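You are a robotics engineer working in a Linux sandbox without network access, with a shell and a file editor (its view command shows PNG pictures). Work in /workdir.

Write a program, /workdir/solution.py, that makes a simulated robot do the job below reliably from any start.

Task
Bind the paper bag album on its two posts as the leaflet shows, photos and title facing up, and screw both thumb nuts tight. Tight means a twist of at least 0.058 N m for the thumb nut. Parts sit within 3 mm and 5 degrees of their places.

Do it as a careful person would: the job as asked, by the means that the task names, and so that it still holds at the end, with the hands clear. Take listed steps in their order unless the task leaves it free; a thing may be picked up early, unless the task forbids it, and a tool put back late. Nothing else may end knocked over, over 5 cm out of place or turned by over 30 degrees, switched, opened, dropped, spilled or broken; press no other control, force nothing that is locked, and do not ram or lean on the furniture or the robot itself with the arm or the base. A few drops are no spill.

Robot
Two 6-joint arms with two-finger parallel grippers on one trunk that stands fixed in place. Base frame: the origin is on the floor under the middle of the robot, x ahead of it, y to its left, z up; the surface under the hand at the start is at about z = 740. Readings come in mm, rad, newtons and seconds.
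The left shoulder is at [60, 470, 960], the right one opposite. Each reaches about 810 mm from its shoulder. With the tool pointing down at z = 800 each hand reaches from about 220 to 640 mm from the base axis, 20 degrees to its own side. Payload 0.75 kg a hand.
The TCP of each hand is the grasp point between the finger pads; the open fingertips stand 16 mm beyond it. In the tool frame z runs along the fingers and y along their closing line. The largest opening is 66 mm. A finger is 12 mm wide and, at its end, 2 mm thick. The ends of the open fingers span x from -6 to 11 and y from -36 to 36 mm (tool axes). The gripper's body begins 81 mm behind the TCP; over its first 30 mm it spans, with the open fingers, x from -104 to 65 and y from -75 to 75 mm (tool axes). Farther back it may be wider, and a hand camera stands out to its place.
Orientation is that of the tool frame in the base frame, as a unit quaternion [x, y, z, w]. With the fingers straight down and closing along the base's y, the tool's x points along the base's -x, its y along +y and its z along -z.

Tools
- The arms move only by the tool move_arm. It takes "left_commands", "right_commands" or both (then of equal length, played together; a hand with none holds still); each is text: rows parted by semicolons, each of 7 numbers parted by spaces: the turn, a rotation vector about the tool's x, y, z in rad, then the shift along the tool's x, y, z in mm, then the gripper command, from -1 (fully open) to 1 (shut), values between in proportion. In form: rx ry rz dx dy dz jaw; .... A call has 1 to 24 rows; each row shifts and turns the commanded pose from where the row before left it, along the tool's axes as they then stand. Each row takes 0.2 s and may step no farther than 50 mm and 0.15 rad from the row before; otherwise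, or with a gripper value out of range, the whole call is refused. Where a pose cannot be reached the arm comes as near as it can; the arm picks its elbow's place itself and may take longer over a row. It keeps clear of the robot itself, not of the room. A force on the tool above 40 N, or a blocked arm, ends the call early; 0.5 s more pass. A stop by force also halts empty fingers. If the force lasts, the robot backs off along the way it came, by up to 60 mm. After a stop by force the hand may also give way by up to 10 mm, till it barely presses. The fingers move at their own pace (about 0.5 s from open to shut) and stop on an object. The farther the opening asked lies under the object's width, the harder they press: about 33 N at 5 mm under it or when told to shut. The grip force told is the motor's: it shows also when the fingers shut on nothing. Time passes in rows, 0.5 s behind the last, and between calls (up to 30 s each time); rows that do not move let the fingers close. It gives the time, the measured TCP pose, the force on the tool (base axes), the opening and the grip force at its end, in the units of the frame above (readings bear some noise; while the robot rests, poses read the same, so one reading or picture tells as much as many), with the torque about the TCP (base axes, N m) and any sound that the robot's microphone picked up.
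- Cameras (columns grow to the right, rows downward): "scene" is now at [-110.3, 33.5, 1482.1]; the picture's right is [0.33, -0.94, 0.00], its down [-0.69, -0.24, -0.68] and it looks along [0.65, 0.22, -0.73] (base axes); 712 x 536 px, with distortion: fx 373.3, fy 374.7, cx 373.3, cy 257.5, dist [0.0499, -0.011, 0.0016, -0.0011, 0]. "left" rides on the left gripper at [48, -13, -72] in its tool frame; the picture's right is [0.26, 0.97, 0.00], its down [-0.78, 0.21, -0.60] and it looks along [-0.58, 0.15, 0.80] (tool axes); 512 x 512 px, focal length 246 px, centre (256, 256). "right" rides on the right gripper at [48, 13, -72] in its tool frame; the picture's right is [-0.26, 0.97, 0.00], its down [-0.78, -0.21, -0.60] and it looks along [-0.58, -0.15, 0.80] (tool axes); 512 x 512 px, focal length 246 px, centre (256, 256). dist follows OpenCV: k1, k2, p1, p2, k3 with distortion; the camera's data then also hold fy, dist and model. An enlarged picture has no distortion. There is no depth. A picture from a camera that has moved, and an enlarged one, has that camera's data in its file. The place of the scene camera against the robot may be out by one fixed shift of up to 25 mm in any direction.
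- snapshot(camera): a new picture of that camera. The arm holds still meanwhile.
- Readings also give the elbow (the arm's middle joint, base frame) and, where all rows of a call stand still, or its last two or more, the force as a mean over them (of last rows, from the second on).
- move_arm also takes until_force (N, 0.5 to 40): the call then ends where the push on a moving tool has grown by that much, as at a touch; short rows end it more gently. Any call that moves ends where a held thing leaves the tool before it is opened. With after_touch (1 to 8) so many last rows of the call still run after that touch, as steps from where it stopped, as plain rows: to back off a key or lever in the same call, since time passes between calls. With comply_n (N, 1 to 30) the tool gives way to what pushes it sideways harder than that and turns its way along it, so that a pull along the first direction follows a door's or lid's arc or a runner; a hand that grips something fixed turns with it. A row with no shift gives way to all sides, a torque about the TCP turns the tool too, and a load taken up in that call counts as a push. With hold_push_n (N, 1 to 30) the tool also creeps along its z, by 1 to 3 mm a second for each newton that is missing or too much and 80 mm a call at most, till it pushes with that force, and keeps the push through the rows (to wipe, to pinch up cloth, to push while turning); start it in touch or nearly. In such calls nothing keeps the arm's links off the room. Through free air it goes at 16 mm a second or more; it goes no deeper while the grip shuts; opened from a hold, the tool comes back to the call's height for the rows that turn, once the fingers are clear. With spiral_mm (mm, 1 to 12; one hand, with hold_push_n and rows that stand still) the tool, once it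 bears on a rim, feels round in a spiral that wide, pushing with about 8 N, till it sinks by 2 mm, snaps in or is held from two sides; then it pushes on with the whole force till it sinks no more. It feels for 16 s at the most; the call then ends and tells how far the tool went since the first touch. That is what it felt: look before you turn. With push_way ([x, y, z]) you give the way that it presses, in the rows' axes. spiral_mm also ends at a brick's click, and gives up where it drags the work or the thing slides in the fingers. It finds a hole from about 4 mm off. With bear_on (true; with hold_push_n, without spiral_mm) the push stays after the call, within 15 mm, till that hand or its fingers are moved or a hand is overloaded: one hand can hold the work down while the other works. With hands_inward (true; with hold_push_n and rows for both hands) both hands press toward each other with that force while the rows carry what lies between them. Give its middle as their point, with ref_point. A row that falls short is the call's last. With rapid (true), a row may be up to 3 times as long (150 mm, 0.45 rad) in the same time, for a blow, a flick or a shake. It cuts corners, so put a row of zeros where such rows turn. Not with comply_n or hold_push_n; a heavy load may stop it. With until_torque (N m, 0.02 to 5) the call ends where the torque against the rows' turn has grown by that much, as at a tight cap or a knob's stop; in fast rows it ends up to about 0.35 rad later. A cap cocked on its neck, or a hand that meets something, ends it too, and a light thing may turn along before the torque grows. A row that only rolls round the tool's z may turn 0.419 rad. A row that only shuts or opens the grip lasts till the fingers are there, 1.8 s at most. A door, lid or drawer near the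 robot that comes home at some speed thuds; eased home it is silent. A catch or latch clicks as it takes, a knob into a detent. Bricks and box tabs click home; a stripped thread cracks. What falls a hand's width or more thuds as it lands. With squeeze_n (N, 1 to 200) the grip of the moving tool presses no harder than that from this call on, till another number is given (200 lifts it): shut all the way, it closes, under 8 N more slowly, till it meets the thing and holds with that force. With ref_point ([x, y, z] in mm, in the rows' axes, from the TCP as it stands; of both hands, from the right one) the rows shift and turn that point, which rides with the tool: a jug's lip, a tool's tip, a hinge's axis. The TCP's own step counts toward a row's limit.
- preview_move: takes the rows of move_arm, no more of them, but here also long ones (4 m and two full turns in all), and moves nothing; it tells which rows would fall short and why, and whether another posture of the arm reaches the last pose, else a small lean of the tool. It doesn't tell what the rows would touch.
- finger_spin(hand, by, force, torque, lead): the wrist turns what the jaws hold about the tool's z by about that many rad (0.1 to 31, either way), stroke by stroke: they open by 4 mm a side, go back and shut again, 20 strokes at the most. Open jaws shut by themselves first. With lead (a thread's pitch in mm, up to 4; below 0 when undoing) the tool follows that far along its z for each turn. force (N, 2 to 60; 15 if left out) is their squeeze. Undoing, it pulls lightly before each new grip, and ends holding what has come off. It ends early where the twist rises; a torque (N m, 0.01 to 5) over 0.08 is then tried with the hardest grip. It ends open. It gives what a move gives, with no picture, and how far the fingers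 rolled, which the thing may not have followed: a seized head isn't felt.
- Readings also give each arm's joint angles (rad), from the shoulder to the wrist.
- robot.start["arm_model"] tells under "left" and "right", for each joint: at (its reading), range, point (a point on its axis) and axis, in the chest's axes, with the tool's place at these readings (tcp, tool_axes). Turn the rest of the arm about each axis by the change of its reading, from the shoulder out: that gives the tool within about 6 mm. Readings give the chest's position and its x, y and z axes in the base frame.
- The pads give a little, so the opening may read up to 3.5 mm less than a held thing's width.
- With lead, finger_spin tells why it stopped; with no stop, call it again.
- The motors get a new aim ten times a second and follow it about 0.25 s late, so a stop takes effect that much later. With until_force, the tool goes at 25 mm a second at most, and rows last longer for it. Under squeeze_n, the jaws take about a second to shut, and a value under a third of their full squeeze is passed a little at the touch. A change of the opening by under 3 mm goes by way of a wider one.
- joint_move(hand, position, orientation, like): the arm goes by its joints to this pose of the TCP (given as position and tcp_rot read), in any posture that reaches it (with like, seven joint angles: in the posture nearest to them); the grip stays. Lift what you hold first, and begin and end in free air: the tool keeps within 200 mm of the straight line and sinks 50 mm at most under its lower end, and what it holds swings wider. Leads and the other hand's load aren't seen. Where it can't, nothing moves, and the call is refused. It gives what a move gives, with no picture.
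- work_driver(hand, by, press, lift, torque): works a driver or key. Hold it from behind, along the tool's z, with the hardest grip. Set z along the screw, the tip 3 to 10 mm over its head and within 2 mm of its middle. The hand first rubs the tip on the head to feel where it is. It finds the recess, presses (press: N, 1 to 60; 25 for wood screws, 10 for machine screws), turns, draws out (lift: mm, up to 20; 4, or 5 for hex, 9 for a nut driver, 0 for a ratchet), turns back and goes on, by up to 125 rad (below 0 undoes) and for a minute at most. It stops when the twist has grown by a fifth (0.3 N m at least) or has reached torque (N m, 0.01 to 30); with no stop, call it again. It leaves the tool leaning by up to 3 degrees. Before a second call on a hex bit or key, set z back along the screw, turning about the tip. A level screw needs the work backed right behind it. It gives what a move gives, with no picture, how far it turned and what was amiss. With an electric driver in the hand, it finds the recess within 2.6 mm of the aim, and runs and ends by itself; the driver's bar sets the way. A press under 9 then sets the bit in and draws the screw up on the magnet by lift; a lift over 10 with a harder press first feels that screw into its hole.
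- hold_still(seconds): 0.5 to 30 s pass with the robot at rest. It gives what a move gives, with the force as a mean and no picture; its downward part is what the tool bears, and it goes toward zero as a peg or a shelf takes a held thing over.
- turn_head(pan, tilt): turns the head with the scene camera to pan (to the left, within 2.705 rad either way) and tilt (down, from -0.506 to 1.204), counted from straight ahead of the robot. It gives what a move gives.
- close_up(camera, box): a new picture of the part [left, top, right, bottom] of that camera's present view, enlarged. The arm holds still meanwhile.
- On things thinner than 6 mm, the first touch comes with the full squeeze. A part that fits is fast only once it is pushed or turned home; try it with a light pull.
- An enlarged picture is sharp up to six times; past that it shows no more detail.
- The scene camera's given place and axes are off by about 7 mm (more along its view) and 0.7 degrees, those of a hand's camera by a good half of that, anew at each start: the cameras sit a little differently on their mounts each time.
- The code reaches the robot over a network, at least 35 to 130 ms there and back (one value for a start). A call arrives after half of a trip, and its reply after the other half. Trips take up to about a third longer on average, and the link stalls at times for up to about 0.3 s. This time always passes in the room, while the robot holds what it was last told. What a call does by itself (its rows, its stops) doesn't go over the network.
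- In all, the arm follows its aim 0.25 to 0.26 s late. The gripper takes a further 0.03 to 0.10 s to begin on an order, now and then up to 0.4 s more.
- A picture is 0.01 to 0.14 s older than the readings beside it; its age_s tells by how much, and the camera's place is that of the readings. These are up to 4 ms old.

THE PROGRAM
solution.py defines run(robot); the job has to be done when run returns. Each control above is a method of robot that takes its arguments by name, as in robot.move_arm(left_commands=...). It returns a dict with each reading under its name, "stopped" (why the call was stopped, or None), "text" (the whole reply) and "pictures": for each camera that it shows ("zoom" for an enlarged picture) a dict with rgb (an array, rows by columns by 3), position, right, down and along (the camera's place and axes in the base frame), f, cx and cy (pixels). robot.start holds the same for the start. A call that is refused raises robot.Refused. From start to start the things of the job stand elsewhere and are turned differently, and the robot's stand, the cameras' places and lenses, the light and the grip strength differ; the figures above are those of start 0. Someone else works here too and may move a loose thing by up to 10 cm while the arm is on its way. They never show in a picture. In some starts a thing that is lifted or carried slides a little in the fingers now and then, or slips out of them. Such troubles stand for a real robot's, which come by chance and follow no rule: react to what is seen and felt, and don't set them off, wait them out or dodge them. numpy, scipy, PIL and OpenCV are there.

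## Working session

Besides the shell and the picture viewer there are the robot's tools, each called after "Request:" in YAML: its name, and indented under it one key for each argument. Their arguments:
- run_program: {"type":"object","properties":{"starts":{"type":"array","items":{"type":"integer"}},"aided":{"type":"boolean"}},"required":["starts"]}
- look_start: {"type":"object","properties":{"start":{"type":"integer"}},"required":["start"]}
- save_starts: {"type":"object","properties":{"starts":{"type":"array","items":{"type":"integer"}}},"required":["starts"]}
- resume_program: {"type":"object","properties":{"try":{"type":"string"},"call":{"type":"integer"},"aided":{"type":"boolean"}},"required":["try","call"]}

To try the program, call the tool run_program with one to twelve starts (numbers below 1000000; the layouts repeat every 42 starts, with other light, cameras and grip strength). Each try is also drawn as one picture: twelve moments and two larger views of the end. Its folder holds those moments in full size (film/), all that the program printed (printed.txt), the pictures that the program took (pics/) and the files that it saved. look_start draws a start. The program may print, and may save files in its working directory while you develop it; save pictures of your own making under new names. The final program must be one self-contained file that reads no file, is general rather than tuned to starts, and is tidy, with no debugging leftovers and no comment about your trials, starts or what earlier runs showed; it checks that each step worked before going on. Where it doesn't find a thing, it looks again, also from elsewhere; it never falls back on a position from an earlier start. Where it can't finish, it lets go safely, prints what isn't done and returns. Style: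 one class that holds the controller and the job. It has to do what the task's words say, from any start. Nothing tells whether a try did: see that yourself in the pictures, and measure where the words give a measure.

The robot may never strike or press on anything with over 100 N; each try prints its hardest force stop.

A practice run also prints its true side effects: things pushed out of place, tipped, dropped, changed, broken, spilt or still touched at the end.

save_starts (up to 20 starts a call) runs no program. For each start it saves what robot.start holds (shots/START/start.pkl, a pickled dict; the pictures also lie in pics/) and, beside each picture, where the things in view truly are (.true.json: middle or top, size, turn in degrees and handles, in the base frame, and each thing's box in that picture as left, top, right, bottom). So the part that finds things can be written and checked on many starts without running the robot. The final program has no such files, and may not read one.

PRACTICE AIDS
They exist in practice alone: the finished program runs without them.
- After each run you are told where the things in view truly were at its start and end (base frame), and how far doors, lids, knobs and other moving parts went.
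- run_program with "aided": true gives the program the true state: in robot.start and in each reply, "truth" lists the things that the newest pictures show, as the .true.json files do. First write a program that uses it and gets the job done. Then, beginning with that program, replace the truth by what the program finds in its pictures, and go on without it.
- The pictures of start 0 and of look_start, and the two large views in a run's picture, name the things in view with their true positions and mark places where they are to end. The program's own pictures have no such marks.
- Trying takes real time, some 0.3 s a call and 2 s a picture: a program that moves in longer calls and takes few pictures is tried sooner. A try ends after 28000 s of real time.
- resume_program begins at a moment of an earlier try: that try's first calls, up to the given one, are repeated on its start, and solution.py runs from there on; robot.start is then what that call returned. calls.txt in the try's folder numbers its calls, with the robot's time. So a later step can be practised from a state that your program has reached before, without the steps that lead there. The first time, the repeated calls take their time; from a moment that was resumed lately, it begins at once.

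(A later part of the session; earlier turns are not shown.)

```bash
cd /workdir; cat src/20_see.py src/30_plan.py
```

```text
class Part:
    # ------------------------------------------------- finding a camera's place

    @staticmethod
    def view_of(picture, arm=None):
        left, _, right = np.linalg.svd(np.array([picture['right'], picture['down'], picture['along']], float).T)
        return SimpleNamespace(p=np.array(picture['position'], float), R=left @ right, f=picture['f'],
                               c=np.array([picture['cx'], picture['cy']]) - 0.5, rgb=picture['rgb'], arm=arm,
                               edges=None)

    def camera_pose(self, arm, q=None, state=None):
        state = arm.state if state is None else state
        _, _, tcp, axes = self.links(arm, self.joints(arm) if q is None else q, state)
        return tcp + apply(axes, arm.camera.p + state[..., SEAT]), axes @ turn(state[..., SEAT_TURN]) @ arm.camera.R

    def eye(self, arm):
        """The hand's camera as it stands."""
        p, R = self.camera_pose(arm)
        return changed(arm.camera, p=p, R=R)

    def look(self, arm):
        """A picture of the hand's camera, with the arm's model corrected by the grid in it."""
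        view = self.view_of(self.call('snapshot', camera=arm.name)['pictures'][arm.name], arm.name)
        view.p, view.R = self.camera_pose(arm)
        view.fixed = self.fix_arm(arm, view)
        view.p, view.R = self.camera_pose(arm)
        view.mat_tint = arm.camera.mat_tint
        return view

    def zoom(self, arm, points, margin):
        """An enlarged picture of these points, with so many mm round them."""
        whole = self.eye(arm)
        p, R = whole.p, whole.R
        pixels = project(whole, points).reshape(-1, 2)
        half = np.ptp(pixels, axis=0).max() / 2 + margin * whole.f / ((np.asarray(points) - p) @ R[:, 2]).min()
        half = np.clip(half, 43, 255)
        middle = np.clip((pixels.min(0) + pixels.max(0)) / 2, half, 512 - half)
        box = np.round(np.r_[middle - half, middle + half]).astype(int).tolist()
        view = self.view_of(self.call('close_up', camera=arm.name, box=box)['pictures']['zoom'], arm.name)
        return changed(view, p=p, R=R, mat_tint=arm.camera.mat_tint)

    def update(self, arm, slope, miss, weight):
        """One step of the Kalman filter over the arm's model."""
        gain = arm.doubt @ slope.T @ np.linalg.solve(np.eye(len(miss)) + weight @ slope @ arm.doubt @ slope.T, weight)
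        arm.state = arm.state + gain @ miss
        arm.doubt = arm.doubt - gain @ slope @ arm.doubt
        arm.doubt = (arm.doubt + arm.doubt.T) / 2

    def fix_arm(self, arm, view):
        """Corrects the arm's model by where the grid shows its camera to be."""
        q = self.joints(arm)
        keep = np.ones(26)
        keep[NEARBY] = np.exp(-norm(q - arm.fixed_at) / 0.6 - 0.02)
        arm.state, arm.fixed_at = arm.state * keep, q
        arm.doubt = arm.doubt * np.outer(keep, keep) + np.diag((1 - keep ** 2) * SPREAD ** 2)
        found = None
        for _ in range(3):
            nudges = np.vstack([np.zeros(26), np.diag(SPREAD) * 1e-3])
            places, frames = self.camera_pose(arm, q, arm.state + nudges)
            slope = np.hstack([places[1:] - places[0], turn_of(frames[1:] @ frames[0].T)]).T / (SPREAD * 1e-3)
            doubt = slope @ arm.doubt @ slope.T
            if found is None:
                spread = np.sqrt(np.diag(doubt))
                found = self.locate(changed(view, p=places[0], R=frames[0]), min(3 * spread[3:].max() + 0.005, 0.14),
                                    min(3 * spread[2] + 1, 25))
                if found is None:
                    return False
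                if spread[:2].max() > 3.5 and not self.count_squares(found):
                    return False
                floor = np.diag([0.15 ** 2] * 3 + [0.0006 ** 2] * 3)
                noise = np.linalg.inv(found.weight + 1e-6 * np.eye(6)) * 2 + floor
                state, before = arm.state, arm.doubt
            miss = np.r_[found.p - places[0], turn_of(found.R @ frames[0].T)] + slope @ (arm.state - state)
            self.surprise = miss @ np.linalg.solve(slope @ before @ slope.T + noise, miss)
            arm.state, arm.doubt = state, before
            if self.surprise > 60:
                return False
            self.update(arm, slope, miss, np.linalg.inv(noise))
        if found.score > arm.best_score:
            arm.camera.mat_tint, arm.best_score = found.mat_tint, found.score
        return True

    def slide_camera(self, view, shifts):
        """Of these level shifts of a camera, the one by which the board, the nest and the rails fit its
        picture best, and whether it does so clearly."""
        edges = [rectangle(*np.outer(BOARD, [-1, 1]), MAT, 12), rectangle(*NEST, 803, 6),
                 rectangle((-18, 98), (-64, 64), 807, 6)]
        edges = np.vstack(edges + [rectangle((x - 4, x + 4), RAIL_ENDS, 768, 12) for x in RAILS])
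        fits = np.concatenate([self.support(view, edges[:, 0] - some[:, None], edges[:, 1]).mean(1)
                               for some in np.array_split(shifts, len(shifts) // 500 + 1)])
        best = fits.argmax()
        second = fits[norm(shifts - shifts[best]) > 20].max()
        return shifts[best], fits[best] - second > 0.15 * (fits[best] - np.median(fits))

    def count_squares(self, view):
        """Shifts a located camera by whole squares of the grid to its true place; tells whether that is clear."""
        shift, clear = self.slide_camera(shrunk(view, 2), lattice(range(-3, 4), range(-3, 4), [0]) * PITCH)
        view.p = view.p + shift
        return clear

    @staticmethod
    def mat_layers(view):
        """The picture's log brightness, and where it shows the bare mat."""
        soft = cv2.GaussianBlur(view.rgb.astype(np.float32), (0, 0), 2.0)
        logs = np.log(soft + 8)
        tint = logs[..., [0, 2]] - logs[..., 1:2]
        spots = lattice(np.arange(-160, 161, 5), np.arange(-170, 341, 5), [MAT])
        spots = spots[in_view(view, spots) & (abs(spots[:, :2] - [40, 0]) > [75, 80]).any(1)]
        u, v = np.round(project(view, spots)).astype(int).T
        likely = (soft[v, u, 1] > 45) & (tint[v, u, 0] < 0.3) & (tint[v, u, 1] > -0.55)
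        if likely.sum() < 12:
            return None
        tints = tint[v[likely], u[likely]]
        tints = tints[::max(1, len(tints) // 400)]
        alike = (abs(tints[:, None] - tints) < [0.02, 0.035]).all(-1)
        view.mat_tint = tints[alike[alike.sum(1).argmax()]].mean(0)
        grey = np.log(view.rgb.astype(np.float32).mean(-1) + 12)
        smooth, square = cv2.GaussianBlur(grey, (0, 0), 1.2), np.ones((7, 7), np.uint8)
        mat = (abs(tint - view.mat_tint) < [0.065, 0.1]).all(-1) & (soft[..., 1] > 30)
        mat &= cv2.dilate(smooth, square) - cv2.erode(smooth, square) < 0.25
        mat[:2] = mat[-2:] = mat[:, :2] = mat[:, -2:] = False
        return grey, cv2.erode(mat.astype(np.uint8), square[:3, :3])

    @staticmethod
    def grid_marks(view, layers, slack, band):
        """Pixels on the grid's lines, with the axis that each line fixes and its clearness."""
        step = 0.5
        spots = lattice(*[np.arange(-half - slack, half + slack + 1, 5) for half in BOARD], [MAT])
        spots = spots[in_view(view, spots) & (norm(spots - view.p) < 3.5 * (view.p[2] - MAT))]
        if len(spots) < 20:
            return None
        corner, size = spots.min(0), np.ptp(spots, axis=0)[:2] / step + 1
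        grain = np.median((spots - view.p) @ view.R[:, 2]) / view.f
        grey = layers[0] if grain > 0.4 else cv2.GaussianBlur(layers[0], (0, 0), 0.2 / grain)
        grey = flatten(view, grey, corner, step * X, step * Y, size)
        mat = flatten(view, layers[1], corner, step * X, step * Y, size, cv2.INTER_NEAREST)
        mat = cv2.erode(mat, np.ones((5, 5), np.uint8)).astype(np.float32)
        taps = np.arange(-7, 8) / 1.8
        ridge = (1 - taps ** 2) * np.exp(-taps ** 2 / 2)
        ridge -= ridge.mean()
        ridge /= abs(ridge).sum() / 2
        marks, rows = [], int(band / step)
        for axis, (image, mask) in enumerate([(grey, mat), (grey.T, mat.T)]):
            bands = len(image) // rows
            if bands < 1:
                return None
            lines = cv2.filter2D(image, -1, ridge[None].astype(np.float32)) * mask
            lines, mask = [layer[:bands * rows].reshape(bands, rows, -1) for layer in (lines, mask)]
            cover = np.maximum(mask.sum(1), 1)
            profile, middle = lines.sum(1) / cover, (mask * np.arange(rows)[:, None]).sum(1) / cover
            good = cv2.erode((cover > 0.6 * rows).astype(np.uint8), np.ones((1, 3), np.uint8)) > 0
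            if good.sum() < 50:
                return None
            noise = 1.48 * np.median(abs(profile[good])) + 5e-4
            peak = good & (profile >= cv2.dilate(profile, np.ones((1, 21), np.uint8))) & (profile > 1.8 * noise)
            peak[:, [0, -1]] = False
            i, j = np.nonzero(peak)
            left, top, right = profile[i, j - 1], profile[i, j], profile[i, j + 1]
            points = np.zeros((len(i), 3))
            points[:, axis] = j + 0.5 * (left - right) / np.minimum(left + right - 2 * top, -1e-9)
            points[:, 1 - axis] = i * rows + middle[i, j]
            marks.append(np.c_[project(view, corner + points * step), np.full(len(i), axis),
                               np.minimum(top / noise / 6, 1)])
        marks = np.vstack(marks)
        return (marks[:, :2], marks[:, 2].astype(int), marks[:, 3]) if len(marks) >= 15 else None

    @staticmethod
    def fit_grid(view, marks, scales, prior, spread):
        """Moves the camera till the marks lie on the grid's lines."""
        pixels, axis, clear = marks
        each, view = np.arange(len(axis)), changed(view)
        hold = np.diag(np.repeat(spread, 3) ** -2.0)
        for scale in scales:
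            points = at_height(view, pixels, MAT)
            way = points - view.p
            line = np.round((points[each, axis] - GRID[axis]) / PITCH)
            miss = points[each, axis] - GRID[axis] - line * PITCH - STRAY[axis, np.clip(line + 20, 0, 40).astype(int)]
            shift = np.eye(3)[axis]
            shift[:, 2] = -way[each, axis] / way[:, 2]
            slope = np.hstack([shift, np.cross(way, shift)])
            noise = np.hypot(0.12, 0.2 * norm(shift) * (way @ view.R[:, 2]) / view.f / clear)
            weighted = slope.T / (1 + (miss / np.maximum(scale, 2.5 * noise)) ** 2) ** 2 / noise ** 2
            view.weight = weighted @ slope
            drift = np.r_[view.p - prior.p, turn_of(view.R @ prior.R.T)]
            step = -np.linalg.solve(view.weight + hold, weighted @ miss + hold @ drift)
            view.p, view.R = view.p + step[:3], turn(step[3:]) @ view.R
        view.score = clear @ np.exp(-(miss / 0.7) ** 2)
        view.share = view.score / clear.sum()
        return view

    def locate(self, view, angle, height):
        """The camera's pose as the grid shows it, but for whole squares; None if the grid isn't seen."""
        layers = self.mat_layers(view)
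        marks = layers and self.grid_marks(view, layers, 30 if angle > 0.03 else 5, 12)
        if marks is None:
            return None
        pixels, axis, clear = marks
        some = np.sort(np.argsort(-clear, kind='stable')[:len(clear) * 3 // 4])[::max(1, len(clear) // 260)]
        turns = lattice(*[np.linspace(-angle, angle, 2 * int(angle / 0.023) + 3)] * 3)
        turns = turn(turns[norm(turns) <= 1.3 * angle])
        ways = np.einsum('rij,nj->rni', turns, rays(view, pixels[some]))
        spans = -ways[:, np.arange(len(some)), axis[some]] / np.minimum(ways[..., 2], -1e-3)
        above = view.p[2] - MAT
        heights = above + np.linspace(-height, height, 2 * int(height / above / 0.015) + 3)
        phase = (2 * np.pi / PITCH * heights).astype(np.float32)[:, None, None] * spans.astype(np.float32)
        votes = (np.eye(2)[axis[some]] * clear[some, None]).astype(np.float32)
        waves = np.cos(phase) @ votes + 1j * (np.sin(phase) @ votes)
        fits = []
        for rank in np.argsort(-abs(waves).sum(-1).ravel())[:4]:
            i, j = np.unravel_index(rank, waves.shape[:2])
            shift = (GRID - np.angle(waves[i, j]) * PITCH / 2 / np.pi - view.p[:2] + PITCH / 2) % PITCH - PITCH / 2
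            guess = changed(view, p=np.r_[view.p[:2] + shift, MAT + heights[i]], R=turns[j] @ view.R)
            fits.append(self.fit_grid(guess, marks, (3, 2, 2, 1.5, 1, 0.7), guess, (10, 0.1)))
        best = max(fits, key=lambda fit: fit.score)
        best.p[:2] -= np.round((best.p - view.p)[:2] / PITCH) * PITCH
        marks = self.grid_marks(best, layers, -2, 16)
        if marks is None:
            return None
        best = self.fit_grid(best, marks, (1, 0.7, 0.5, 0.4, 0.4), best, (10, 0.1))
        best.mat = layers[1]
        return best if best.score > 10 and best.share > 0.55 else None
# A finger's outline: its z, its two ends along x, and its inner and outer face beyond the pad.
FINGER = np.array([[16, 0, 7, 0, 2], [8, -3, 9, 0, 6], [0, -6, 11, 0, 10], [-10, -10, 12, 1, 15],
                   [-22, -15, 14, 2, 21], [-34, -20, 16, 3, 26], [-46, -26, 23, 4, 29],
                   [-57, -31, 28, 5, 29], [-76, -24, 18, 6, 29]], float)
# The rest of the hand as boxes in the tool's frame: rail, camera, motor, bracket and wrist.
BODY = np.array([[-22, 17, -75, 75, -108, -78], [39, 65, -23, 23, -97, -73], [-40, 12, -23, 23, -136, -88],
                 [-116, -40, -22, 22, -142, -97], [-24, 24, -26, 26, -200, -136]], float)
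PARKED = np.array([-0.05, -0.15, 1.6, 0.0, 1.5, 0.0])
#FUNC
def box(middle, half, yaw=0.0):
    return np.r_[middle, half, yaw]


def block(x, y, top):
    """An upright box that stands on the floor."""
    return box([np.mean(x), np.mean(y), top / 2], [np.ptp(x) / 2, np.ptp(y) / 2, top / 2])


def distances(points, boxes):
    """The distance from each point to the nearest box, right up to 80 mm; negative inside."""
    points = np.asarray(points, np.float32)
    least = np.full(points.shape[:-1], 1e3, np.float32)
    boxes, flat = np.array(boxes, np.float32).reshape(-1, 7), points.reshape(-1, 3)
    span = np.where(boxes[:, 6:] == 0, boxes[:, 3:6], norm(boxes[:, 3:6])[:, None]) + 80
    near = ((boxes[:, :3] + span > flat.min(0, initial=1e4)) & (boxes[:, :3] - span < flat.max(0, initial=-1e4))).all(1)
    for x, y, z, half_x, half_y, half_z, yaw in boxes[near]:
        dx, dy, cos, sin = points[..., 0] - x, points[..., 1] - y, np.cos(yaw), np.sin(yaw)
        a, b = abs(cos * dx + sin * dy) - half_x, abs(cos * dy - sin * dx) - half_y
        c = abs(points[..., 2] - z) - half_z
        outside = np.sqrt(np.maximum(a, 0) ** 2 + np.maximum(b, 0) ** 2 + np.maximum(c, 0) ** 2)
        least = np.minimum(least, outside + np.minimum(np.maximum(np.maximum(a, b), c), 0))
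    return least


def frame(along, closing):
    """Tool axes from the way the fingers point and the line on which they close."""
    along = unit(np.asarray(along, float))
    across = unit(np.cross(closing, along))
    return np.stack([across, np.cross(along, across), along + 0 * across], -1)
class Part:
    # ------------------------------------------------------------ free ways

    @staticmethod
    def finger_points(opening):
        side = [[x, opening / 2 + y, z] for z, *ends in FINGER for x in ends[:2] for y in ends[2:]]
        return np.array([side, np.array(side) * [1, -1, 1]])

    def hand_points(self, arm, opening):
        """Points on the hand and its load in the tool's frame, each with the room it needs."""
        fingers = self.finger_points(opening).reshape(-1, 3)
        body = [lattice(*[np.linspace(low, high, int((high - low) / 32) + 2) for low, high in part.reshape(3, 2)])
                for part in BODY]
        load = np.zeros((0, 3)) if arm.load is None else arm.load
        points = np.vstack([fingers, *body, load])
        room = np.clip(-0.05 * points[:, 2], 0, 6)
        room[len(points) - len(load):] = 0
        return points, room

    def obstacles(self, without=()):
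        boxes = {**self.things, **{name: bounds(thing) for name, thing in self.loose.items()}}
        return [value for name, value in boxes.items() if name not in without]

    def other(self, arm):
        return self.right if arm is self.left else self.left

    def arm_spheres(self, arm, q):
        """Middles and radii of spheres round an arm's links."""
        elbow, wrist, tcp, axes = self.links(arm, q)
        shoulder = (arm.shoulder - arm.state[ORIGIN]) @ about(Z, arm.state[YAW])
        middles = [shoulder + share * (elbow - shoulder) for share in (0.5, 0.75, 1)]
        middles += [elbow + share * (wrist - elbow) for share in np.linspace(0.15, 1, 7)]
        return np.stack(middles, -2), np.array([55] * 3 + [45] * 7)

    def clearance(self, arm, q, opening=None, without=(), mate_at=None):
        """The room that the arm has to spare at each of these postures; very low beyond its joints' ends."""
        q = np.atleast_2d(q)
        spare = np.full(len(q), -1e3)
        valid = ((q > JOINT_LOW) & (q < JOINT_HIGH)).all(1)
        if not valid.any():
            return spare
        points, room = self.hand_points(arm, (1 - arm.jaw) * OPENING / 2 if opening is None else opening)
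        tcp, axes = self.pose(arm, q[valid])
        middles, radii = self.arm_spheres(arm, q[valid])
        points = np.concatenate([tcp[:, None] + points @ axes.transpose(0, 2, 1), middles], 1)
        room = np.r_[room, radii]
        free = distances(points, self.obstacles(without)) - room
        mate = self.other(arm)
        mate_at = self.joints(mate) if mate_at is None else mate_at
        middles, radii = self.arm_spheres(mate, mate_at)
        to_mate = distances(points, np.c_[middles, np.outer(radii, [0.8] * 3), 0 * radii])
        tcp, axes = self.pose(mate, mate_at)
        if mate.held is not None:
            load = box([0, -50, 0], [50, 58, 0]) if mate.held.kind == 'sheet' else box([0, 0, 0], [55, 0, 0])
            to_mate = np.minimum(to_mate, distances(((points - tcp) @ axes - mate.held.middle) @ mate.held.axes, load))
        parts = np.vstack([BODY, [-30, 28, -62, 62, -80, -30], [-18, 16, -55, 55, -30, 16]]).reshape(-1, 3, 2)
        parts = np.c_[parts.mean(2), np.ptp(parts, axis=2) / 2, np.zeros(len(parts))]
        to_mate = np.minimum(to_mate, distances((points - tcp) @ axes, parts)) - room - 20
        spare[valid] = np.minimum(free, to_mate).min(1)
        return spare

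    @staticmethod
    def between(*postures):
        return np.vstack([np.linspace(a, b, int(abs(b - a).max() / 0.03) + 2)[1:]
                          for a, b in zip(postures, postures[1:])])

    def route(self, arm, goal):
        """Joint readings along a free way to this posture, or None."""
        ends = np.clip([self.joints(arm), goal], JOINT_LOW + 0.002, JOINT_HIGH - 0.002)
        spare, places = self.clearance(arm, ends), self.pose(arm, ends)[0]
        slack = np.minimum(spare - 1, 0.6 * spare)

        def advance(a, b):
            """The postures from a toward b, as far as they are free."""
            path = self.between(a, b)
            needed = np.minimum(slack + 0.12 * norm(self.pose(arm, path)[0][:, None] - places), 15).min(1)
            free = np.cumprod(self.clearance(arm, path) > needed)
            return path[:free.sum()], free.all()

        chance, scale = np.random.default_rng(0), np.array([1, 1, 1, 0.4, 0.4, 0.3])
        trees, order = [[[ends[0]]], [[ends[1]]]], None
        for attempt in range(1000):
            side = attempt % 2
            tcp, axes = self.pose(arm, trees[side][chance.integers(len(trees[side]))][-1])
            if attempt == 0:
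                target = ends[0]
            elif attempt % 8 in (3, 4):
                target = trees[side][-1][-1] - 0.4 * chance.random() * np.eye(6)[1]
            elif attempt % 4 < 2 or attempt < 8:
                target = self.solve(arm, tcp + 70 * Z * chance.random() - 60 * axes[:, 2] * chance.random()
                                    + chance.normal(0, min(attempt, 30), 3), axes)
            else:
                target = ends[0] + chance.random() * (ends[1] - ends[0]) + chance.normal(-0.3 * np.eye(6)[1], 0.2 / scale)
            reached = []
            for tree in (trees[side], trees[1 - side]):
                branch = min(tree, key=lambda way: norm((way[-1] - target) * scale))
                path, whole = advance(branch[-1], target)
                if len(path) < 3 and not whole:
                    break
                target = target if whole else path[-2]
                tree.append(branch + [target])
                reached.append(whole)
            if reached[1:] == [True]:
                order = trees[0][-1] + trees[1][-1][-2::-1]
                break
        if order is None:
            return None
        short = [0]
        while short[-1] < len(order) - 1:
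            short.append(next((i for i in range(len(order) - 1, short[-1] + 1, -1)
                               if advance(order[short[-1]], order[i])[1]), short[-1] + 1))
        return self.between(*[order[i] for i in short])

    def travel(self, arm, goal, pace=1.0):
        """Goes to a posture by a free way."""
        path = self.route(arm, goal)
        if path is None:
            raise Trouble('no free way for the %s arm' % arm.name)
        if not self.follow(arm, path, pace):
            raise Trouble('the %s arm was stopped on its way' % arm.name)

    def park(self, arm):
        if abs(self.joints(arm) - PARKED).max() > 0.08:
            self.travel(arm, PARKED)

    def unhidden(self, arm, pixels, opening):
        """Which pixels of a hand's picture are neither off its edge nor on its fingers."""
        mask = np.zeros((512, 512), np.uint8)
        camera = changed(arm.camera, p=arm.camera.p + arm.state[SEAT])
        for finger in self.finger_points(opening):
            cv2.fillConvexPoly(mask, cv2.convexHull(np.round(project(camera, finger[:-4])).astype(np.int32)), 1)
        mask[[0, -1]] = mask[:, [0, -1]] = 1
        room = cv2.distanceTransform(1 - mask, cv2.DIST_L2, 3)
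        u, v = np.moveaxis(np.clip(pixels, 0, 511).astype(int), -1, 0)
        return room[v, u]

    def viewpoint(self, arm, points, distance, toward=Z, leeway=0.6, without=()):
        """A posture from which the hand's camera sees these points, from about the given side."""
        points = np.asarray(points, float)
        middle, chance, count = points.mean(0), np.random.default_rng(1), 6000
        side = unit(toward + chance.normal(0, leeway / 2, (count, 3)) * chance.random((count, 1)))
        span = distance * chance.uniform(0.95, 1.4, count)
        sight = unit(rays(arm.camera, chance.uniform([150, 60], [362, 360], (count, 2))))
        axes = frame(-side, chance.normal(size=(count, 3))) @ frame(sight, Y).transpose(0, 2, 1)
        eye = middle + side * span[:, None]
        q = self.solve(arm, eye - axes @ (arm.camera.p + arm.state[SEAT]), axes)
        local = (points - eye[:, None]) @ axes @ arm.camera.R
        room = self.unhidden(arm, local[..., :2] / np.maximum(local[..., 2:], 1) * arm.camera.f + arm.camera.c,
                             (1 - arm.jaw) * OPENING / 2).min(1)
        cost = (4 * norm(side - toward) / leeway + 3 * span / distance - np.minimum(room, 40) / 20
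                + 0.4 * norm((q - self.joints(arm)) * [1, 1, 1, 0.5, 0.5, 0.5]))
        good = np.nonzero((room > 12) & ((q > JOINT_LOW + 0.1) & (q < JOINT_HIGH - 0.1)).all(1))[0]
        good = good[np.argsort(cost[good])][:300]
        lines = points[:, None] + np.linspace(0.08, 1, 30)[:, None] * (eye[good, None, None] - points[:, None])
        open_view = distances(lines, self.obstacles(without)) > 0
        good = good[open_view.all((1, 2)) & (self.clearance(arm, q[good]) > 15)]
        return q[good[0]] if len(good) else None

    def calibrate(self, arm):
        """Looks at the mat from a few sides, to learn how the arm truly stands."""
        spot = np.array([-70, 150, MAT] if arm is self.left else [-60, -115, MAT])
        seated = False
        for side, distance in (([0, 0, 1], 260), ([-0.5, 0, 1], 180), ([0, -0.5 * arm.side, 1], 180)):
            posture = self.viewpoint(arm, [spot], distance, unit(np.array(side, float)), 0.7)
            if posture is not None:
                self.travel(arm, posture)
                seated = seated or self.fix_fingers(arm)
                self.look(arm)
```

```bash
cd /workdir; cat src/40_match.py src/45_survey.py
```

```text
HOLE, SPAN, POST, TIPS = 3.13, 70.0, 2.5, 850.0
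# A nut's radius at some heights over its middle.
NUT_SHAPE = ((-6.5, 8.8), (4.0, 8.8), (5.3, 6.0), (6.2, 3.0), (6.5, 0.1))
#FUNC
def ring(middle, radius, axes=np.eye(3), count=24):
    """Points and tangents round a circle."""
    angle = np.arange(count) * 2 * np.pi / count
    out = np.stack([np.cos(angle), np.sin(angle), 0 * angle], 1) @ axes.T
    return np.stack([middle + radius * out, np.cross(axes[:, 2], out)], 1)


def stroke(start, end, count):
    """Points and tangents along a straight edge."""
    return np.stack([np.linspace(start, end, count), [unit(np.subtract(end, start))] * count], 1)


def rectangle(x, y, z, spacing):
    """Points and tangents round a level rectangle."""
    ends = np.array([[x[i], y[j], z] for i, j in ((0, 0), (1, 0), (1, 1), (0, 1), (0, 0))], float)
    return np.vstack([stroke(a, b, int(norm(b - a) / spacing) + 3)[1:-1] for a, b in zip(ends, ends[1:])])


def holes(thing):
    """The middles of the two holes in the upper face of a sheet or a strip."""
    return thing.middle[..., None, :] + np.array([[-SPAN / 2, 0, 2], [SPAN / 2, 0, 2]]) @ np.swapaxes(thing.axes, -1, -2)
class Part:
    # ------------------------------------------------------ matching outlines

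    @staticmethod
    def edges(view, blur=1.2):
        """For each pixel, how clearly an edge runs through it and which way it faces."""
        if view.edges is None:
            logs = np.log(cv2.GaussianBlur(view.rgb.astype(np.float32), (0, 0), blur) + 25)
            dx, dy = cv2.Sobel(logs, -1, 1, 0) / 8, cv2.Sobel(logs, -1, 0, 1) / 8
            xx, xy, yy = (dx * dx).sum(-1), (dx * dy).sum(-1), (dy * dy).sum(-1)
            size = np.sqrt(xx + yy) + 1e-6
            clear = size / (size + 3 * np.median(size) + 0.01) * size / cv2.dilate(size, np.ones((3, 3), np.uint8))
            view.edges = np.dstack([xx - yy, 2 * xy]) * (clear / size ** 2)[..., None]
        return view.edges

    def match(self, view, outline, reach):
        """How well an outline fits the picture when shifted by up to so many pixels each way."""
        edges = np.pad(self.edges(view), ((2 * reach + 1,) * 2,) * 2 + ((0, 0),))
        pixels = project(view, outline[:, 0])
        along = project(view, outline[:, 0] + 0.1 * outline[:, 1]) - pixels
        facing = 2 * np.arctan2(along[:, 0], -along[:, 1])
        score, size = np.zeros((2 * reach + 1,) * 2, np.float32), np.array(view.rgb.shape[1::-1])
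        for (u, v), angle in zip(np.round(np.clip(pixels, -reach - 1, size + reach)).astype(int) + reach + 1, facing):
            patch = edges[v:v + 2 * reach + 1, u:u + 2 * reach + 1]
            score += np.maximum(patch[..., 0] * np.cos(angle) + patch[..., 1] * np.sin(angle), 0)
        return cv2.GaussianBlur(score / len(outline), (0, 0), 0.8)

    def sightings(self, view, outline, middle, reach, count=6):
        """The pixels where an outline's middle may be, within so many mm, and how well each fits."""
        reach = int(reach * view.f / ((middle - view.p) @ view.R[:, 2])) + 2
        score = self.match(view, outline, reach)
        peak = score >= cv2.dilate(score, np.ones((5, 5), np.uint8))
        peak[[0, -1]] = peak[:, [0, -1]] = False
        v, u = np.nonzero(peak)
        best = np.argsort(-score[v, u])[:count]
        v, u = v[best], u[best]
        top = score[v, u]
        fine = [0.5 * (low - high) / np.minimum(low + high - 2 * top, -1e-6)
                for low, high in ((score[v, u - 1], score[v, u + 1]), (score[v - 1, u], score[v + 1, u]))]
        return project(view, middle) + np.c_[u + fine[0], v + fine[1]] - reach, top

    @staticmethod
    def post_outline(view, tip, length):
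        toward = unit((view.p - tip) * [1, 1, 0] + 1e-6)
        side = POST * np.cross(Z, toward)
        rim = ring(tip - Z, POST, count=20)
        slope = norm((view.p - tip)[:2]) / (view.p - tip)[2]
        count = int(np.clip(slope * min(length, 14) * 2, 1, 14))
        parts = [ring(tip, 1.45, count=10), rim[((rim[:, 0] - tip) @ toward < 0.3) | (slope < 0.25)]]
        return np.vstack(parts + [stroke(tip + out - 1.5 * Z, tip + out - min(length, 14) * Z, count)
                                  for out in (side, -side)])

    def see_posts(self, view, reach=3.0):
        """The tips of both posts as this picture shows them, and how well they fit."""
        found = []
        for tip in self.posts:
            pixels, fit = self.sightings(view, self.post_outline(view, tip, TIPS - self.top), tip, reach)
            found.append((at_height(view, pixels, TIPS), fit))
        (first, fit_first), (second, fit_second) = found
        apart = second - first[:, None]
        fit = (fit_first[:, None] + fit_second) / 2 * np.exp(-((norm(apart) - SPAN) / 1.2) ** 2 - (apart[..., 1] / 4) ** 2)
        i, j = np.unravel_index(fit.argmax(), fit.shape)
        return np.array([first[i], second[j]]), fit[i, j]

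    def see_holes(self, view, thing, pivot, spread, reach):
        """The pose of a sheet or strip by its two holes, and how well they fit.

        The spread tells how far it may be shifted along its own axes and turned about them at the pivot.
        """
        def moved(change):
            axes = thing.axes @ turn(change[..., 3:])
            middle = pivot + change[..., :3] @ thing.axes.T + axes @ ((thing.middle - pivot) @ thing.axes)
            return changed(thing, middle=middle, axes=axes)

        def slopes(change):
            pixels = project(view, holes(moved(change + np.vstack([np.zeros(6), np.diag(spread) * 1e-3])))).reshape(7, 4)
            return pixels[0], (pixels[1:] - pixels[0]).T / 1e-3

        (first, fit_first), (second, fit_second) = [self.sightings(view, ring(hole, HOLE, thing.axes), hole, reach, 12)
                                                    for hole in holes(thing)]
        i, j = lattice(range(len(first)), range(len(second))).astype(int).T
        if not len(i):
            return thing, 0.0
        seen, change = np.c_[first[i], second[j]], np.zeros(6)
        noise = (0.2 * view.f / norm(thing.middle - view.p)) ** 2 * np.eye(4)
        pixels, slope = slopes(change)
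        odd = (np.linalg.solve(slope @ slope.T + 4 * noise, (seen - pixels).T).T * (seen - pixels)).sum(1)
        fit = np.sqrt(fit_first[i] * fit_second[j]) * np.exp(-odd / 60)
        for _ in range(3):
            miss = seen[fit.argmax()] - pixels + slope @ (change / spread)
            change = spread * (slope.T @ np.linalg.solve(slope @ slope.T + noise, miss))
            pixels, slope = slopes(change)
        return moved(change), fit.max()

    @staticmethod
    def outline_of(view, thing):
        """The edges that a strip or a nut shows to a camera."""
        if thing.kind == 'strip':
            a, b, c, d = thing.middle + (STRIP * [[-1, -1, 1], [1, -1, 1], [1, 1, 1], [-1, 1, 1]]) @ thing.axes.T
            return np.vstack([stroke(a, b, 22)[1:-1], stroke(b, c, 7)[1:-1], stroke(c, d, 22)[1:-1], stroke(d, a, 7)[1:-1]]
                             + [ring(hole, HOLE, thing.axes, 12) for hole in holes(thing)])
        skin = np.vstack([ring(thing.middle + z * thing.axes[:, 2], r, thing.axes, 40)[:, 0] for z, r in NUT_SHAPE])
        hull = skin[cv2.convexHull(project(view, skin).astype(np.float32), returnPoints=False)[:, 0]]
        hull = np.vstack([hull, hull[:1]])
        length = np.r_[0, np.cumsum(norm(np.diff(project(view, hull), axis=0)))]
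        marks = np.linspace(0, length[-1], 48, endpoint=False)
        points = np.stack([np.interp(marks, length, column) for column in hull.T], 1)
        along = np.diff(hull, axis=0)[np.searchsorted(length, marks, 'right') - 1]
        return np.stack([points, unit(along)], 1)

    def visible(self, view, points, without=()):
        """Which points the camera has a free view of."""
        lines = points[:, None] + np.arange(4, 160, 4)[:, None] * unit(view.p - points)[:, None]
        free = in_view(view, points, 3) & (distances(lines, self.obstacles(without)) > 0).all(1)
        if view.arm is not None:
            arm = self.left if view.arm == 'left' else self.right
            free &= self.unhidden(arm, project(self.eye(arm), points), self.width(arm)) > 2
        return free

    def support(self, view, points, tangents):
        """How clearly edges run through these points in these directions."""
        pixels = project(view, points)
        along = project(view, points + 0.1 * tangents) - pixels
        facing = 2 * np.arctan2(along[..., 0], -along[..., 1])
        edges = cv2.remap(self.edges(view), pixels.reshape(-1, pixels.shape[-2], 2).astype(np.float32), None,
                          cv2.INTER_LINEAR).reshape(pixels.shape)
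        return np.maximum(edges[..., 0] * np.cos(facing) + edges[..., 1] * np.sin(facing), 0)

    def see_loose(self, view, thing, reach, swing, without=()):
        """Shifts and turns a lying strip or nut till it fits the picture; gives the fit and the share in view."""
        grain = norm(thing.middle - view.p) / view.f
        for step in (max(reach / 14, grain), grain / 3):
            outline = self.outline_of(view, thing)
            seen = self.visible(view, outline[:, 0], without)
            if seen.sum() < 10:
                return thing, 0.0, 0.0
            shifts = np.linspace(-reach, reach, 2 * int(reach / step) + 3)
            swings = np.linspace(-swing, swing, 2 * int(swing * 40 / step) + 1) * (swing * 40 >= step)
            moves = lattice(shifts, shifts, swings)
            turned = about(Z, moves[:, 2]).transpose(0, 2, 1)
            points = (outline[seen, 0] - thing.middle) @ turned + (thing.middle + moves * [1, 1, 0])[:, None]
            fit = self.support(view, points, outline[seen, 1] @ turned).mean(1)
            best = (fit * (1 - 0.03 * norm(moves[:, :2]) / reach)).argmax()
            thing = changed(thing, middle=thing.middle + moves[best] * [1, 1, 0], axes=turned[best].T @ thing.axes)
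            reach, swing = 1.5 * step, min(swing, 1.5 * step / 40)
        return thing, fit[best], seen.mean()

    def fix_fingers(self, arm):
        """Corrects the camera's seat by where it sees the open fingertips."""
        tcp, axes = self.pose(arm)
        corners = np.array([[10.3, 10.75, 0], [6.8, 3.75, 16], [6.8, 0, 16], [-1.2, 0, 16], [-5.2, 0.25, 0]])
        corners = (corners + OPENING / 2 * Y) * np.array([[[1, -1, 1]], [[1, 1, 1]]])
        tips = corners[:, 2:4].mean(1)
        view = self.zoom(arm, tcp + tips @ axes.T, 16)
        view = changed(view, p=(view.p - tcp) @ axes, R=axes.T @ view.R)
        found = [self.sightings(view, np.vstack([stroke(a, b, 14), stroke(c, d, 10), stroke(d, e, 14)]), tip, 13, 1)
                 for (a, b, c, d, e), tip in zip(corners, tips)]
        if min(fit[0] for _, fit in found) < 0.4:
            return False
        seen, state, doubt = np.ravel([pixels for pixels, _ in found]), arm.state, arm.doubt
        for _ in range(3):
            pixels = np.array([project(changed(view, p=arm.camera.p + near[SEAT], R=turn(near[SEAT_TURN]) @ arm.camera.R),
                                       tips).ravel() for near in arm.state + np.vstack([np.zeros(26), 1e-5 * np.eye(26)])])
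            slope = (pixels[1:] - pixels[0]).T / 1e-5
            miss = seen - pixels[0] + slope @ (arm.state - state)
            arm.state, arm.doubt = state, doubt
            if miss @ np.linalg.solve(slope @ doubt @ slope.T + 2 * np.eye(4), miss) > 25:
                return False
            self.update(arm, slope, miss, np.eye(4) / 0.5)
        return True
# The pages in the order of the leaflet, each with its red and blue against its green, beyond the mat's.
PAGES = {'red': (1.13, -0.34), 'green': (-0.28, -0.8), 'yellow': (0.27, -1.5), 'blue': (-0.37, 0.33)}
# Places that the nest, the rack or the board's edge may hide from the scene camera.
HIDDEN = ((145, 10), (165, 160), (150, -140), (110, 350), (-60, 370), (40, -130), (30, -330), (-150, -250), (-170, 60))
#FUNC
def tint_of(view):
    """For each pixel, the logs of its red and blue over its green, beyond those of the mat."""
    logs = np.log(cv2.GaussianBlur(view.rgb.astype(np.float32), (0, 0), 1.0) + 8)
    return (logs[..., [0, 2]] - logs[..., 1:2] - view.mat_tint).astype(np.float32)


def disc(diameter):
    return cv2.getStructuringElement(cv2.MORPH_ELLIPSE, (int(diameter) | 1,) * 2)


def lying_height(axis):
    """How high a nut's middle is over what it rests on."""
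    return max(radius * norm(axis[:2]) - z * axis[2] for z, radius in NUT_SHAPE)
class Part:
    # ------------------------------------------------------ finding the things

    def scene(self, points):
        """An enlarged picture of the scene camera that shows these points."""
        pixels, size = project(self.head, points), self.head.rgb.shape[1::-1]
        window = np.clip(np.r_[pixels.min(0) - 4, pixels.max(0) + 4], 0, [*size, *size]).round().astype(int)
        view = self.view_of(self.call('close_up', camera='scene', box=window.tolist())['pictures']['zoom'])
        return changed(self.head, rgb=view.rgb, f=view.f, c=view.c, edges=None)

    def find_board(self):
        """Finds the board, and the scene camera's place over it."""
        for pan in (None, 0.0, 0.35, -0.35):
            if pan is not None:
                self.call('turn_head', pan=pan, tilt=0.8)
            self.head = told = self.view_of(self.call('snapshot', camera='scene')['pictures']['scene'])
            wide = shrunk(self.scene(lattice([200, 750], [-480, 600], [MAT])), 2.5)
            shift, _ = self.slide_camera(wide, -lattice(np.arange(330, 620, 4), np.arange(-300, 350, 4), [0]))
            self.head = changed(told, p=told.p + shift)
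            found = self.locate(self.scene(lattice([-205, 205], [-115, 155], [MAT])), 0.035, 35)
            if found is not None and self.count_squares(found):
                self.head = changed(told, p=found.p, R=found.R, mat_tint=found.mat_tint)
                return (told.p - found.p - shift) * [0.5, 0.5, 0]
        raise Trouble('the board was not found')

    def order_of_slots(self):
        """The rack's slots in the order in which their sheets are bound."""
        view = self.scene(lattice([-130, 130], [RACK - 60, RACK + 60], [760, 890]))
        patches = np.array([lattice([x - 4], RACK + np.arange(15, 46, 5), np.arange(850, 871, 5)) for x in SLOTS[:4]])
        seen = np.median(cv2.remap(tint_of(view), project(view, patches).astype(np.float32), None, cv2.INTER_LINEAR), 1)
        order = [int(norm(seen - tint).argmin()) for tint in PAGES.values()]
        if len(set(order)) < 4:
            raise Trouble('the four pages were not told apart')
        return order + [4]

    def brass(self, view):
        """The pixels at the middles of the brass blobs that are about as large as a nut."""
        tint, grain = tint_of(view), self.grain(view)
        mask = (tint[..., 1] + 1.3 * tint[..., 0] < -0.25) & (tint[..., 1] < -0.5) & (tint[..., 0] > 0.05)
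        mask = cv2.morphologyEx(mask.astype(np.uint8), cv2.MORPH_CLOSE, disc(2 / grain))
        middles = []
        for contour in cv2.findContours(mask, cv2.RETR_EXTERNAL, cv2.CHAIN_APPROX_SIMPLE)[0]:
            middle, sides, _ = cv2.minAreaRect(contour)
            sides = np.array(sides) * ((at_height(view, middle, MAT) - view.p) @ view.R[:, 2]) / view.f
            if sides.min() > 4.5 and 11 < sides.max() < 38:
                middles.append(middle)
        return np.reshape(middles, (-1, 2))

    @staticmethod
    def grain(view):
        """The size of a pixel on the mat, in the middle of the picture."""
        return min(norm(at_height(view, np.array(view.rgb.shape[1::-1]) / 2, MAT) - view.p), 1000) / view.f

    def floors(self, view, pixel, height):
        """The places on the album, the mat or the table where a thing so high may be if it shows at a pixel."""
        on_album, on_mat, on_table = [at_height(view, pixel, z + height) for z in (self.top, MAT, TABLE)]
        beyond_mat = [(abs(place[:2]) - BOARD).max() for place in (on_mat, on_table)]
        fits = [(abs(on_album[:2] - [40, 0]) < [62, 70]).all() and norm(self.posts - on_album)[..., None].min() > 9 - height,
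                beyond_mat[0] < 3, 3 < beyond_mat[1] < 90]
        return [place for place, fit in zip((on_album, on_mat, on_table), fits) if fit]

    def spot_nuts(self, view):
        for pixel in self.brass(view):
            for place in self.floors(view, pixel, NUT[2]):
                if self.visible(view, place[None] + 6 * Z, [*self.loose, 'board'])[0]:
                    yield part('nut', place), 0.5
                    break

    def spot_strips(self, view):
        """Strips by their two holes: dark spots in white."""
        step, spots = 0.7, lattice(np.arange(-230, 231, 10), np.arange(-410, 431, 10), [MAT + 4])
        spots = spots[in_view(view, spots) & (norm(spots - view.p) < 2.5 * (view.p[2] - MAT))]
        if not len(spots):
            return
        corner, size = spots.min(0) - [10, 10, 0], np.ptp(spots, axis=0)[:2] / step + 30
        grey, tint = [flatten(view, image, corner, step * X, step * Y, size)
                      for image in (np.log(view.rgb.astype(np.float32).mean(-1) + 12), norm(tint_of(view)))]
        grey = cv2.GaussianBlur(grey, (0, 0), 1.0)
        dark = cv2.GaussianBlur(np.minimum(cv2.morphologyEx(grey, cv2.MORPH_BLACKHAT, disc(10 / step)), 0.5), (0, 0), 2.5)
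        pale = cv2.GaussianBlur((tint < 0.3).astype(np.float32), (0, 0), 5) > 0.6
        v, u = np.nonzero((dark >= cv2.dilate(dark, disc(8 / step))) & (dark > 0.12) & pale)
        points = corner + np.c_[u, v, 0 * u] * step
        points = points[self.visible(view, points + 10 * Z, [*self.loose, 'board'])]
        for i, j in zip(*np.nonzero(np.triu(abs(norm(points - points[:, None]) - 74) < 14))):
            pixels = project(view, points[[i, j]])
            middles = self.floors(view, pixels.mean(0), 4) + [at_height(view, pixels.mean(0), 772.0)]
            fits = []
            for middle in middles:
                ends = at_height(view, pixels, middle[2])
                along = ends[1] - ends[0]
                on_rails = abs(ends[:, 0].mean() - np.mean(RAILS)) < 15 and abs(along[0]) > 55 and middle[1] > RAIL_ENDS[0]
                if abs(norm(along) - SPAN) < 3 and (middle[2] == 772) == on_rails:
                    strip = part('strip', ends.mean(0) - 2 * Z, about(Z, np.arctan2(along[1], along[0])))
                    fits.append(self.see_loose(view, strip, 2, 0.03, [*self.loose, 'rail0', 'rail1']))
            strip, fit, share = max(fits, key=lambda found: found[1], default=(None, 0, 0))
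            if fit > 0.5 and share > 0.4 and self.is_white(view, strip):
                yield strip, fit * share

    def is_white(self, view, strip):
        """Whether a strip's face is evenly pale, and no darker than what lies beside it."""
        points = strip.middle + lattice(np.delete(np.arange(-49, 50, 7), [2, 12]), [-12, -4, 4, 12], [2]) @ strip.axes.T
        seen = self.visible(view, points, [*self.loose, 'rail0', 'rail1']).reshape(-1, 4)[:, 1:3].all(1)
        pixels = project(view, points).reshape(-1, 4, 2).astype(np.float32)
        grey = np.log(cv2.remap(view.rgb, pixels, None, cv2.INTER_LINEAR).mean(-1) + 12)[seen]
        tint = norm(cv2.remap(tint_of(view), pixels, None, cv2.INTER_LINEAR))[seen]
        good = (tint[:, 1:3] < 0.35).all(1) & (grey[:, 1:3].min(1) > grey[:, [0, 3]].min(1) + 0.04)
        return seen.sum() > 3 and good.mean() > 0.6

    def note_loose(self, view):
        """Enters the loose strips and nuts that a picture shows."""
        for thing, worth in [*self.spot_strips(view), *self.spot_nuts(view)]:
            thing.worth = worth
            same = [name for name, other in self.loose.items() if other.kind == thing.kind
                    and norm(other.middle - thing.middle) < 26
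                    and (thing.kind == 'nut' or abs((other.middle - thing.middle) @ thing.axes[:, 1]) < 14)]
            if not same or self.loose[same[0]].worth < worth:
                self.loose[same[0] if same else '%s%d' % (thing.kind, next(self.numbers))] = thing

    def survey(self):
        """Finds the loose things anew with the scene camera."""
        for arm in self.arms:
            self.park(arm)
        self.loose = {name: thing for name, thing in self.loose.items()
                      if not self.visible(self.head, thing.middle[None], [name])[0]}
        for y in (-250, 20, 290):
            self.note_loose(self.scene(lattice([-205, 205], [y - 135, y + 135], [745])))

    @staticmethod
    def bore(view, nut):
        """How sharp a step the picture has round the hole in a nut's underside."""
        mouths = nut.middle + lattice(*[np.linspace(-0.9, 0.9, 7)] * 2, [-NUT[2]]) @ nut.axes.T
        points = mouths[:, None, None] + [ring(0, 2.6 + out, nut.axes)[:, 0] for out in (-0.9, -0.3, 0.3, 0.9)]
        pixels = project(view, points).reshape(-1, 24, 2).astype(np.float32)
        grey = np.log(cv2.remap(view.rgb, pixels, None, cv2.INTER_LINEAR).mean(-1) + 12).reshape(-1, 4, 24)
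        return abs(grey[:, 2] - grey[:, 1] - (grey[:, 3] - grey[:, 0]) / 3).mean(1).max()

    def see_nut(self, view, name):
        """How a nut lies, by its outline and its hole in a close picture; None if it isn't there."""
        pixels = self.brass(view)
        if not len(pixels):
            return None
        pixel = pixels[norm(pixels - project(view, self.loose[name].middle)).argmin()]
        coarse = shrunk(view, max(0.25 / self.grain(view), 1))

        def fitted(floor, tilt, heading):
            axes = about(Z, heading) @ about(Y, tilt)
            guess = part('nut', at_height(view, pixel, floor + lying_height(axes[:, 2])), axes)
            seen, fit = self.sightings(coarse, self.outline_of(coarse, guess), guess.middle, 4, 1)
            middle = at_height(coarse, seen[0], guess.middle[2]) if len(fit) else guess.middle
            return changed(guess, middle=middle, floor=floor, lie=np.array([tilt, heading]),
                           facing=unit(view.p - middle) @ axes[:, 2],
                           worth=1 + fit.sum() * (1 if abs(np.sin(2 * tilt)) < 0.01 else 0.9))

        def best_of(nuts):
            return max(nuts, key=lambda found: found.worth, default=None)

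        nuts = []
        for place in self.floors(view, pixel, NUT[2]):
            may_lean = distances(place, self.obstacles([name, 'table'] + ['board', 'nest', 'stack'] * int(place[2] > MAT))) < 14
            tilts = np.radians([30, 50, 70, 90, 115, 145] if may_lean else [90])
            nuts += [fitted(place[2] - NUT[2], *lie) for lie in [(0, 0), (np.pi, 0), *lattice(tilts, np.arange(24) * np.pi / 12)]]
        best = best_of(nuts)
        if best is None or best.worth < 1.3:
            return None
        if abs(best.facing) > 0.55:
            open_end = self.bore(view, best_of(found for found in nuts if found.facing < -0.3) or best) > 0.2
            best = best_of(found for found in nuts if (found.facing < 0) == open_end)
        if abs(np.sin(best.lie[0])) > 0.01:
            tilts = [0] if abs(np.cos(best.lie[0])) < 0.01 else np.arange(-2, 3) * 0.08
            best = best_of(fitted(best.floor, *lie) for lie in best.lie + lattice(tilts, np.arange(-3, 4) * 0.05))
        return best

    def look_at(self, points, distance, without=(), leeway=0.8):
        """Sets a hand's camera over these points; gives its arm and its picture, or None twice."""
        for arm in sorted(self.arms, key=lambda arm: norm(np.mean(points, 0) + arm.state[ORIGIN] - arm.shoulder)):
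            self.park(self.other(arm))
            posture = self.viewpoint(arm, points, distance, Z, leeway, without)
            if posture is not None:
                self.travel(arm, posture)
                return arm, self.look(arm)
        return None, None

    def inspect(self, name):
        """Looks at a nut from close by, to learn how it lies; forgets it if it isn't there."""
        nut = self.loose[name]
        for distance in (130, 200):
            arm, _ = self.look_at([nut.middle + 7 * Z], distance, [name, 'board'])
            if arm is not None:
                nut = self.see_nut(self.zoom(arm, [nut.middle], 34), name)
                break
        if nut is None or nut.worth < 1:
            del self.loose[name]
        else:
            self.loose[name] = nut

    def known(self, kind):
        return [name for name, thing in self.loose.items() if thing.kind == kind]

    def search(self, kind, needed):
        """Looks for strips or nuts till so many are known: with the scene camera, then wherever that can't see."""
        self.survey()
        for spot in [None, *HIDDEN]:
            if spot is not None:
                arm, view = self.look_at([[*spot, MAT + 8]], 230, self.loose)
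                if arm is not None:
                    self.note_loose(view)
            for name in self.known('nut') * (kind == 'nut'):
                if self.loose[name].worth < 1:
                    self.inspect(name)
            if len(self.known(kind)) >= needed:
                return
        if not self.known(kind):
            raise Trouble('no loose %s was found' % kind)
```

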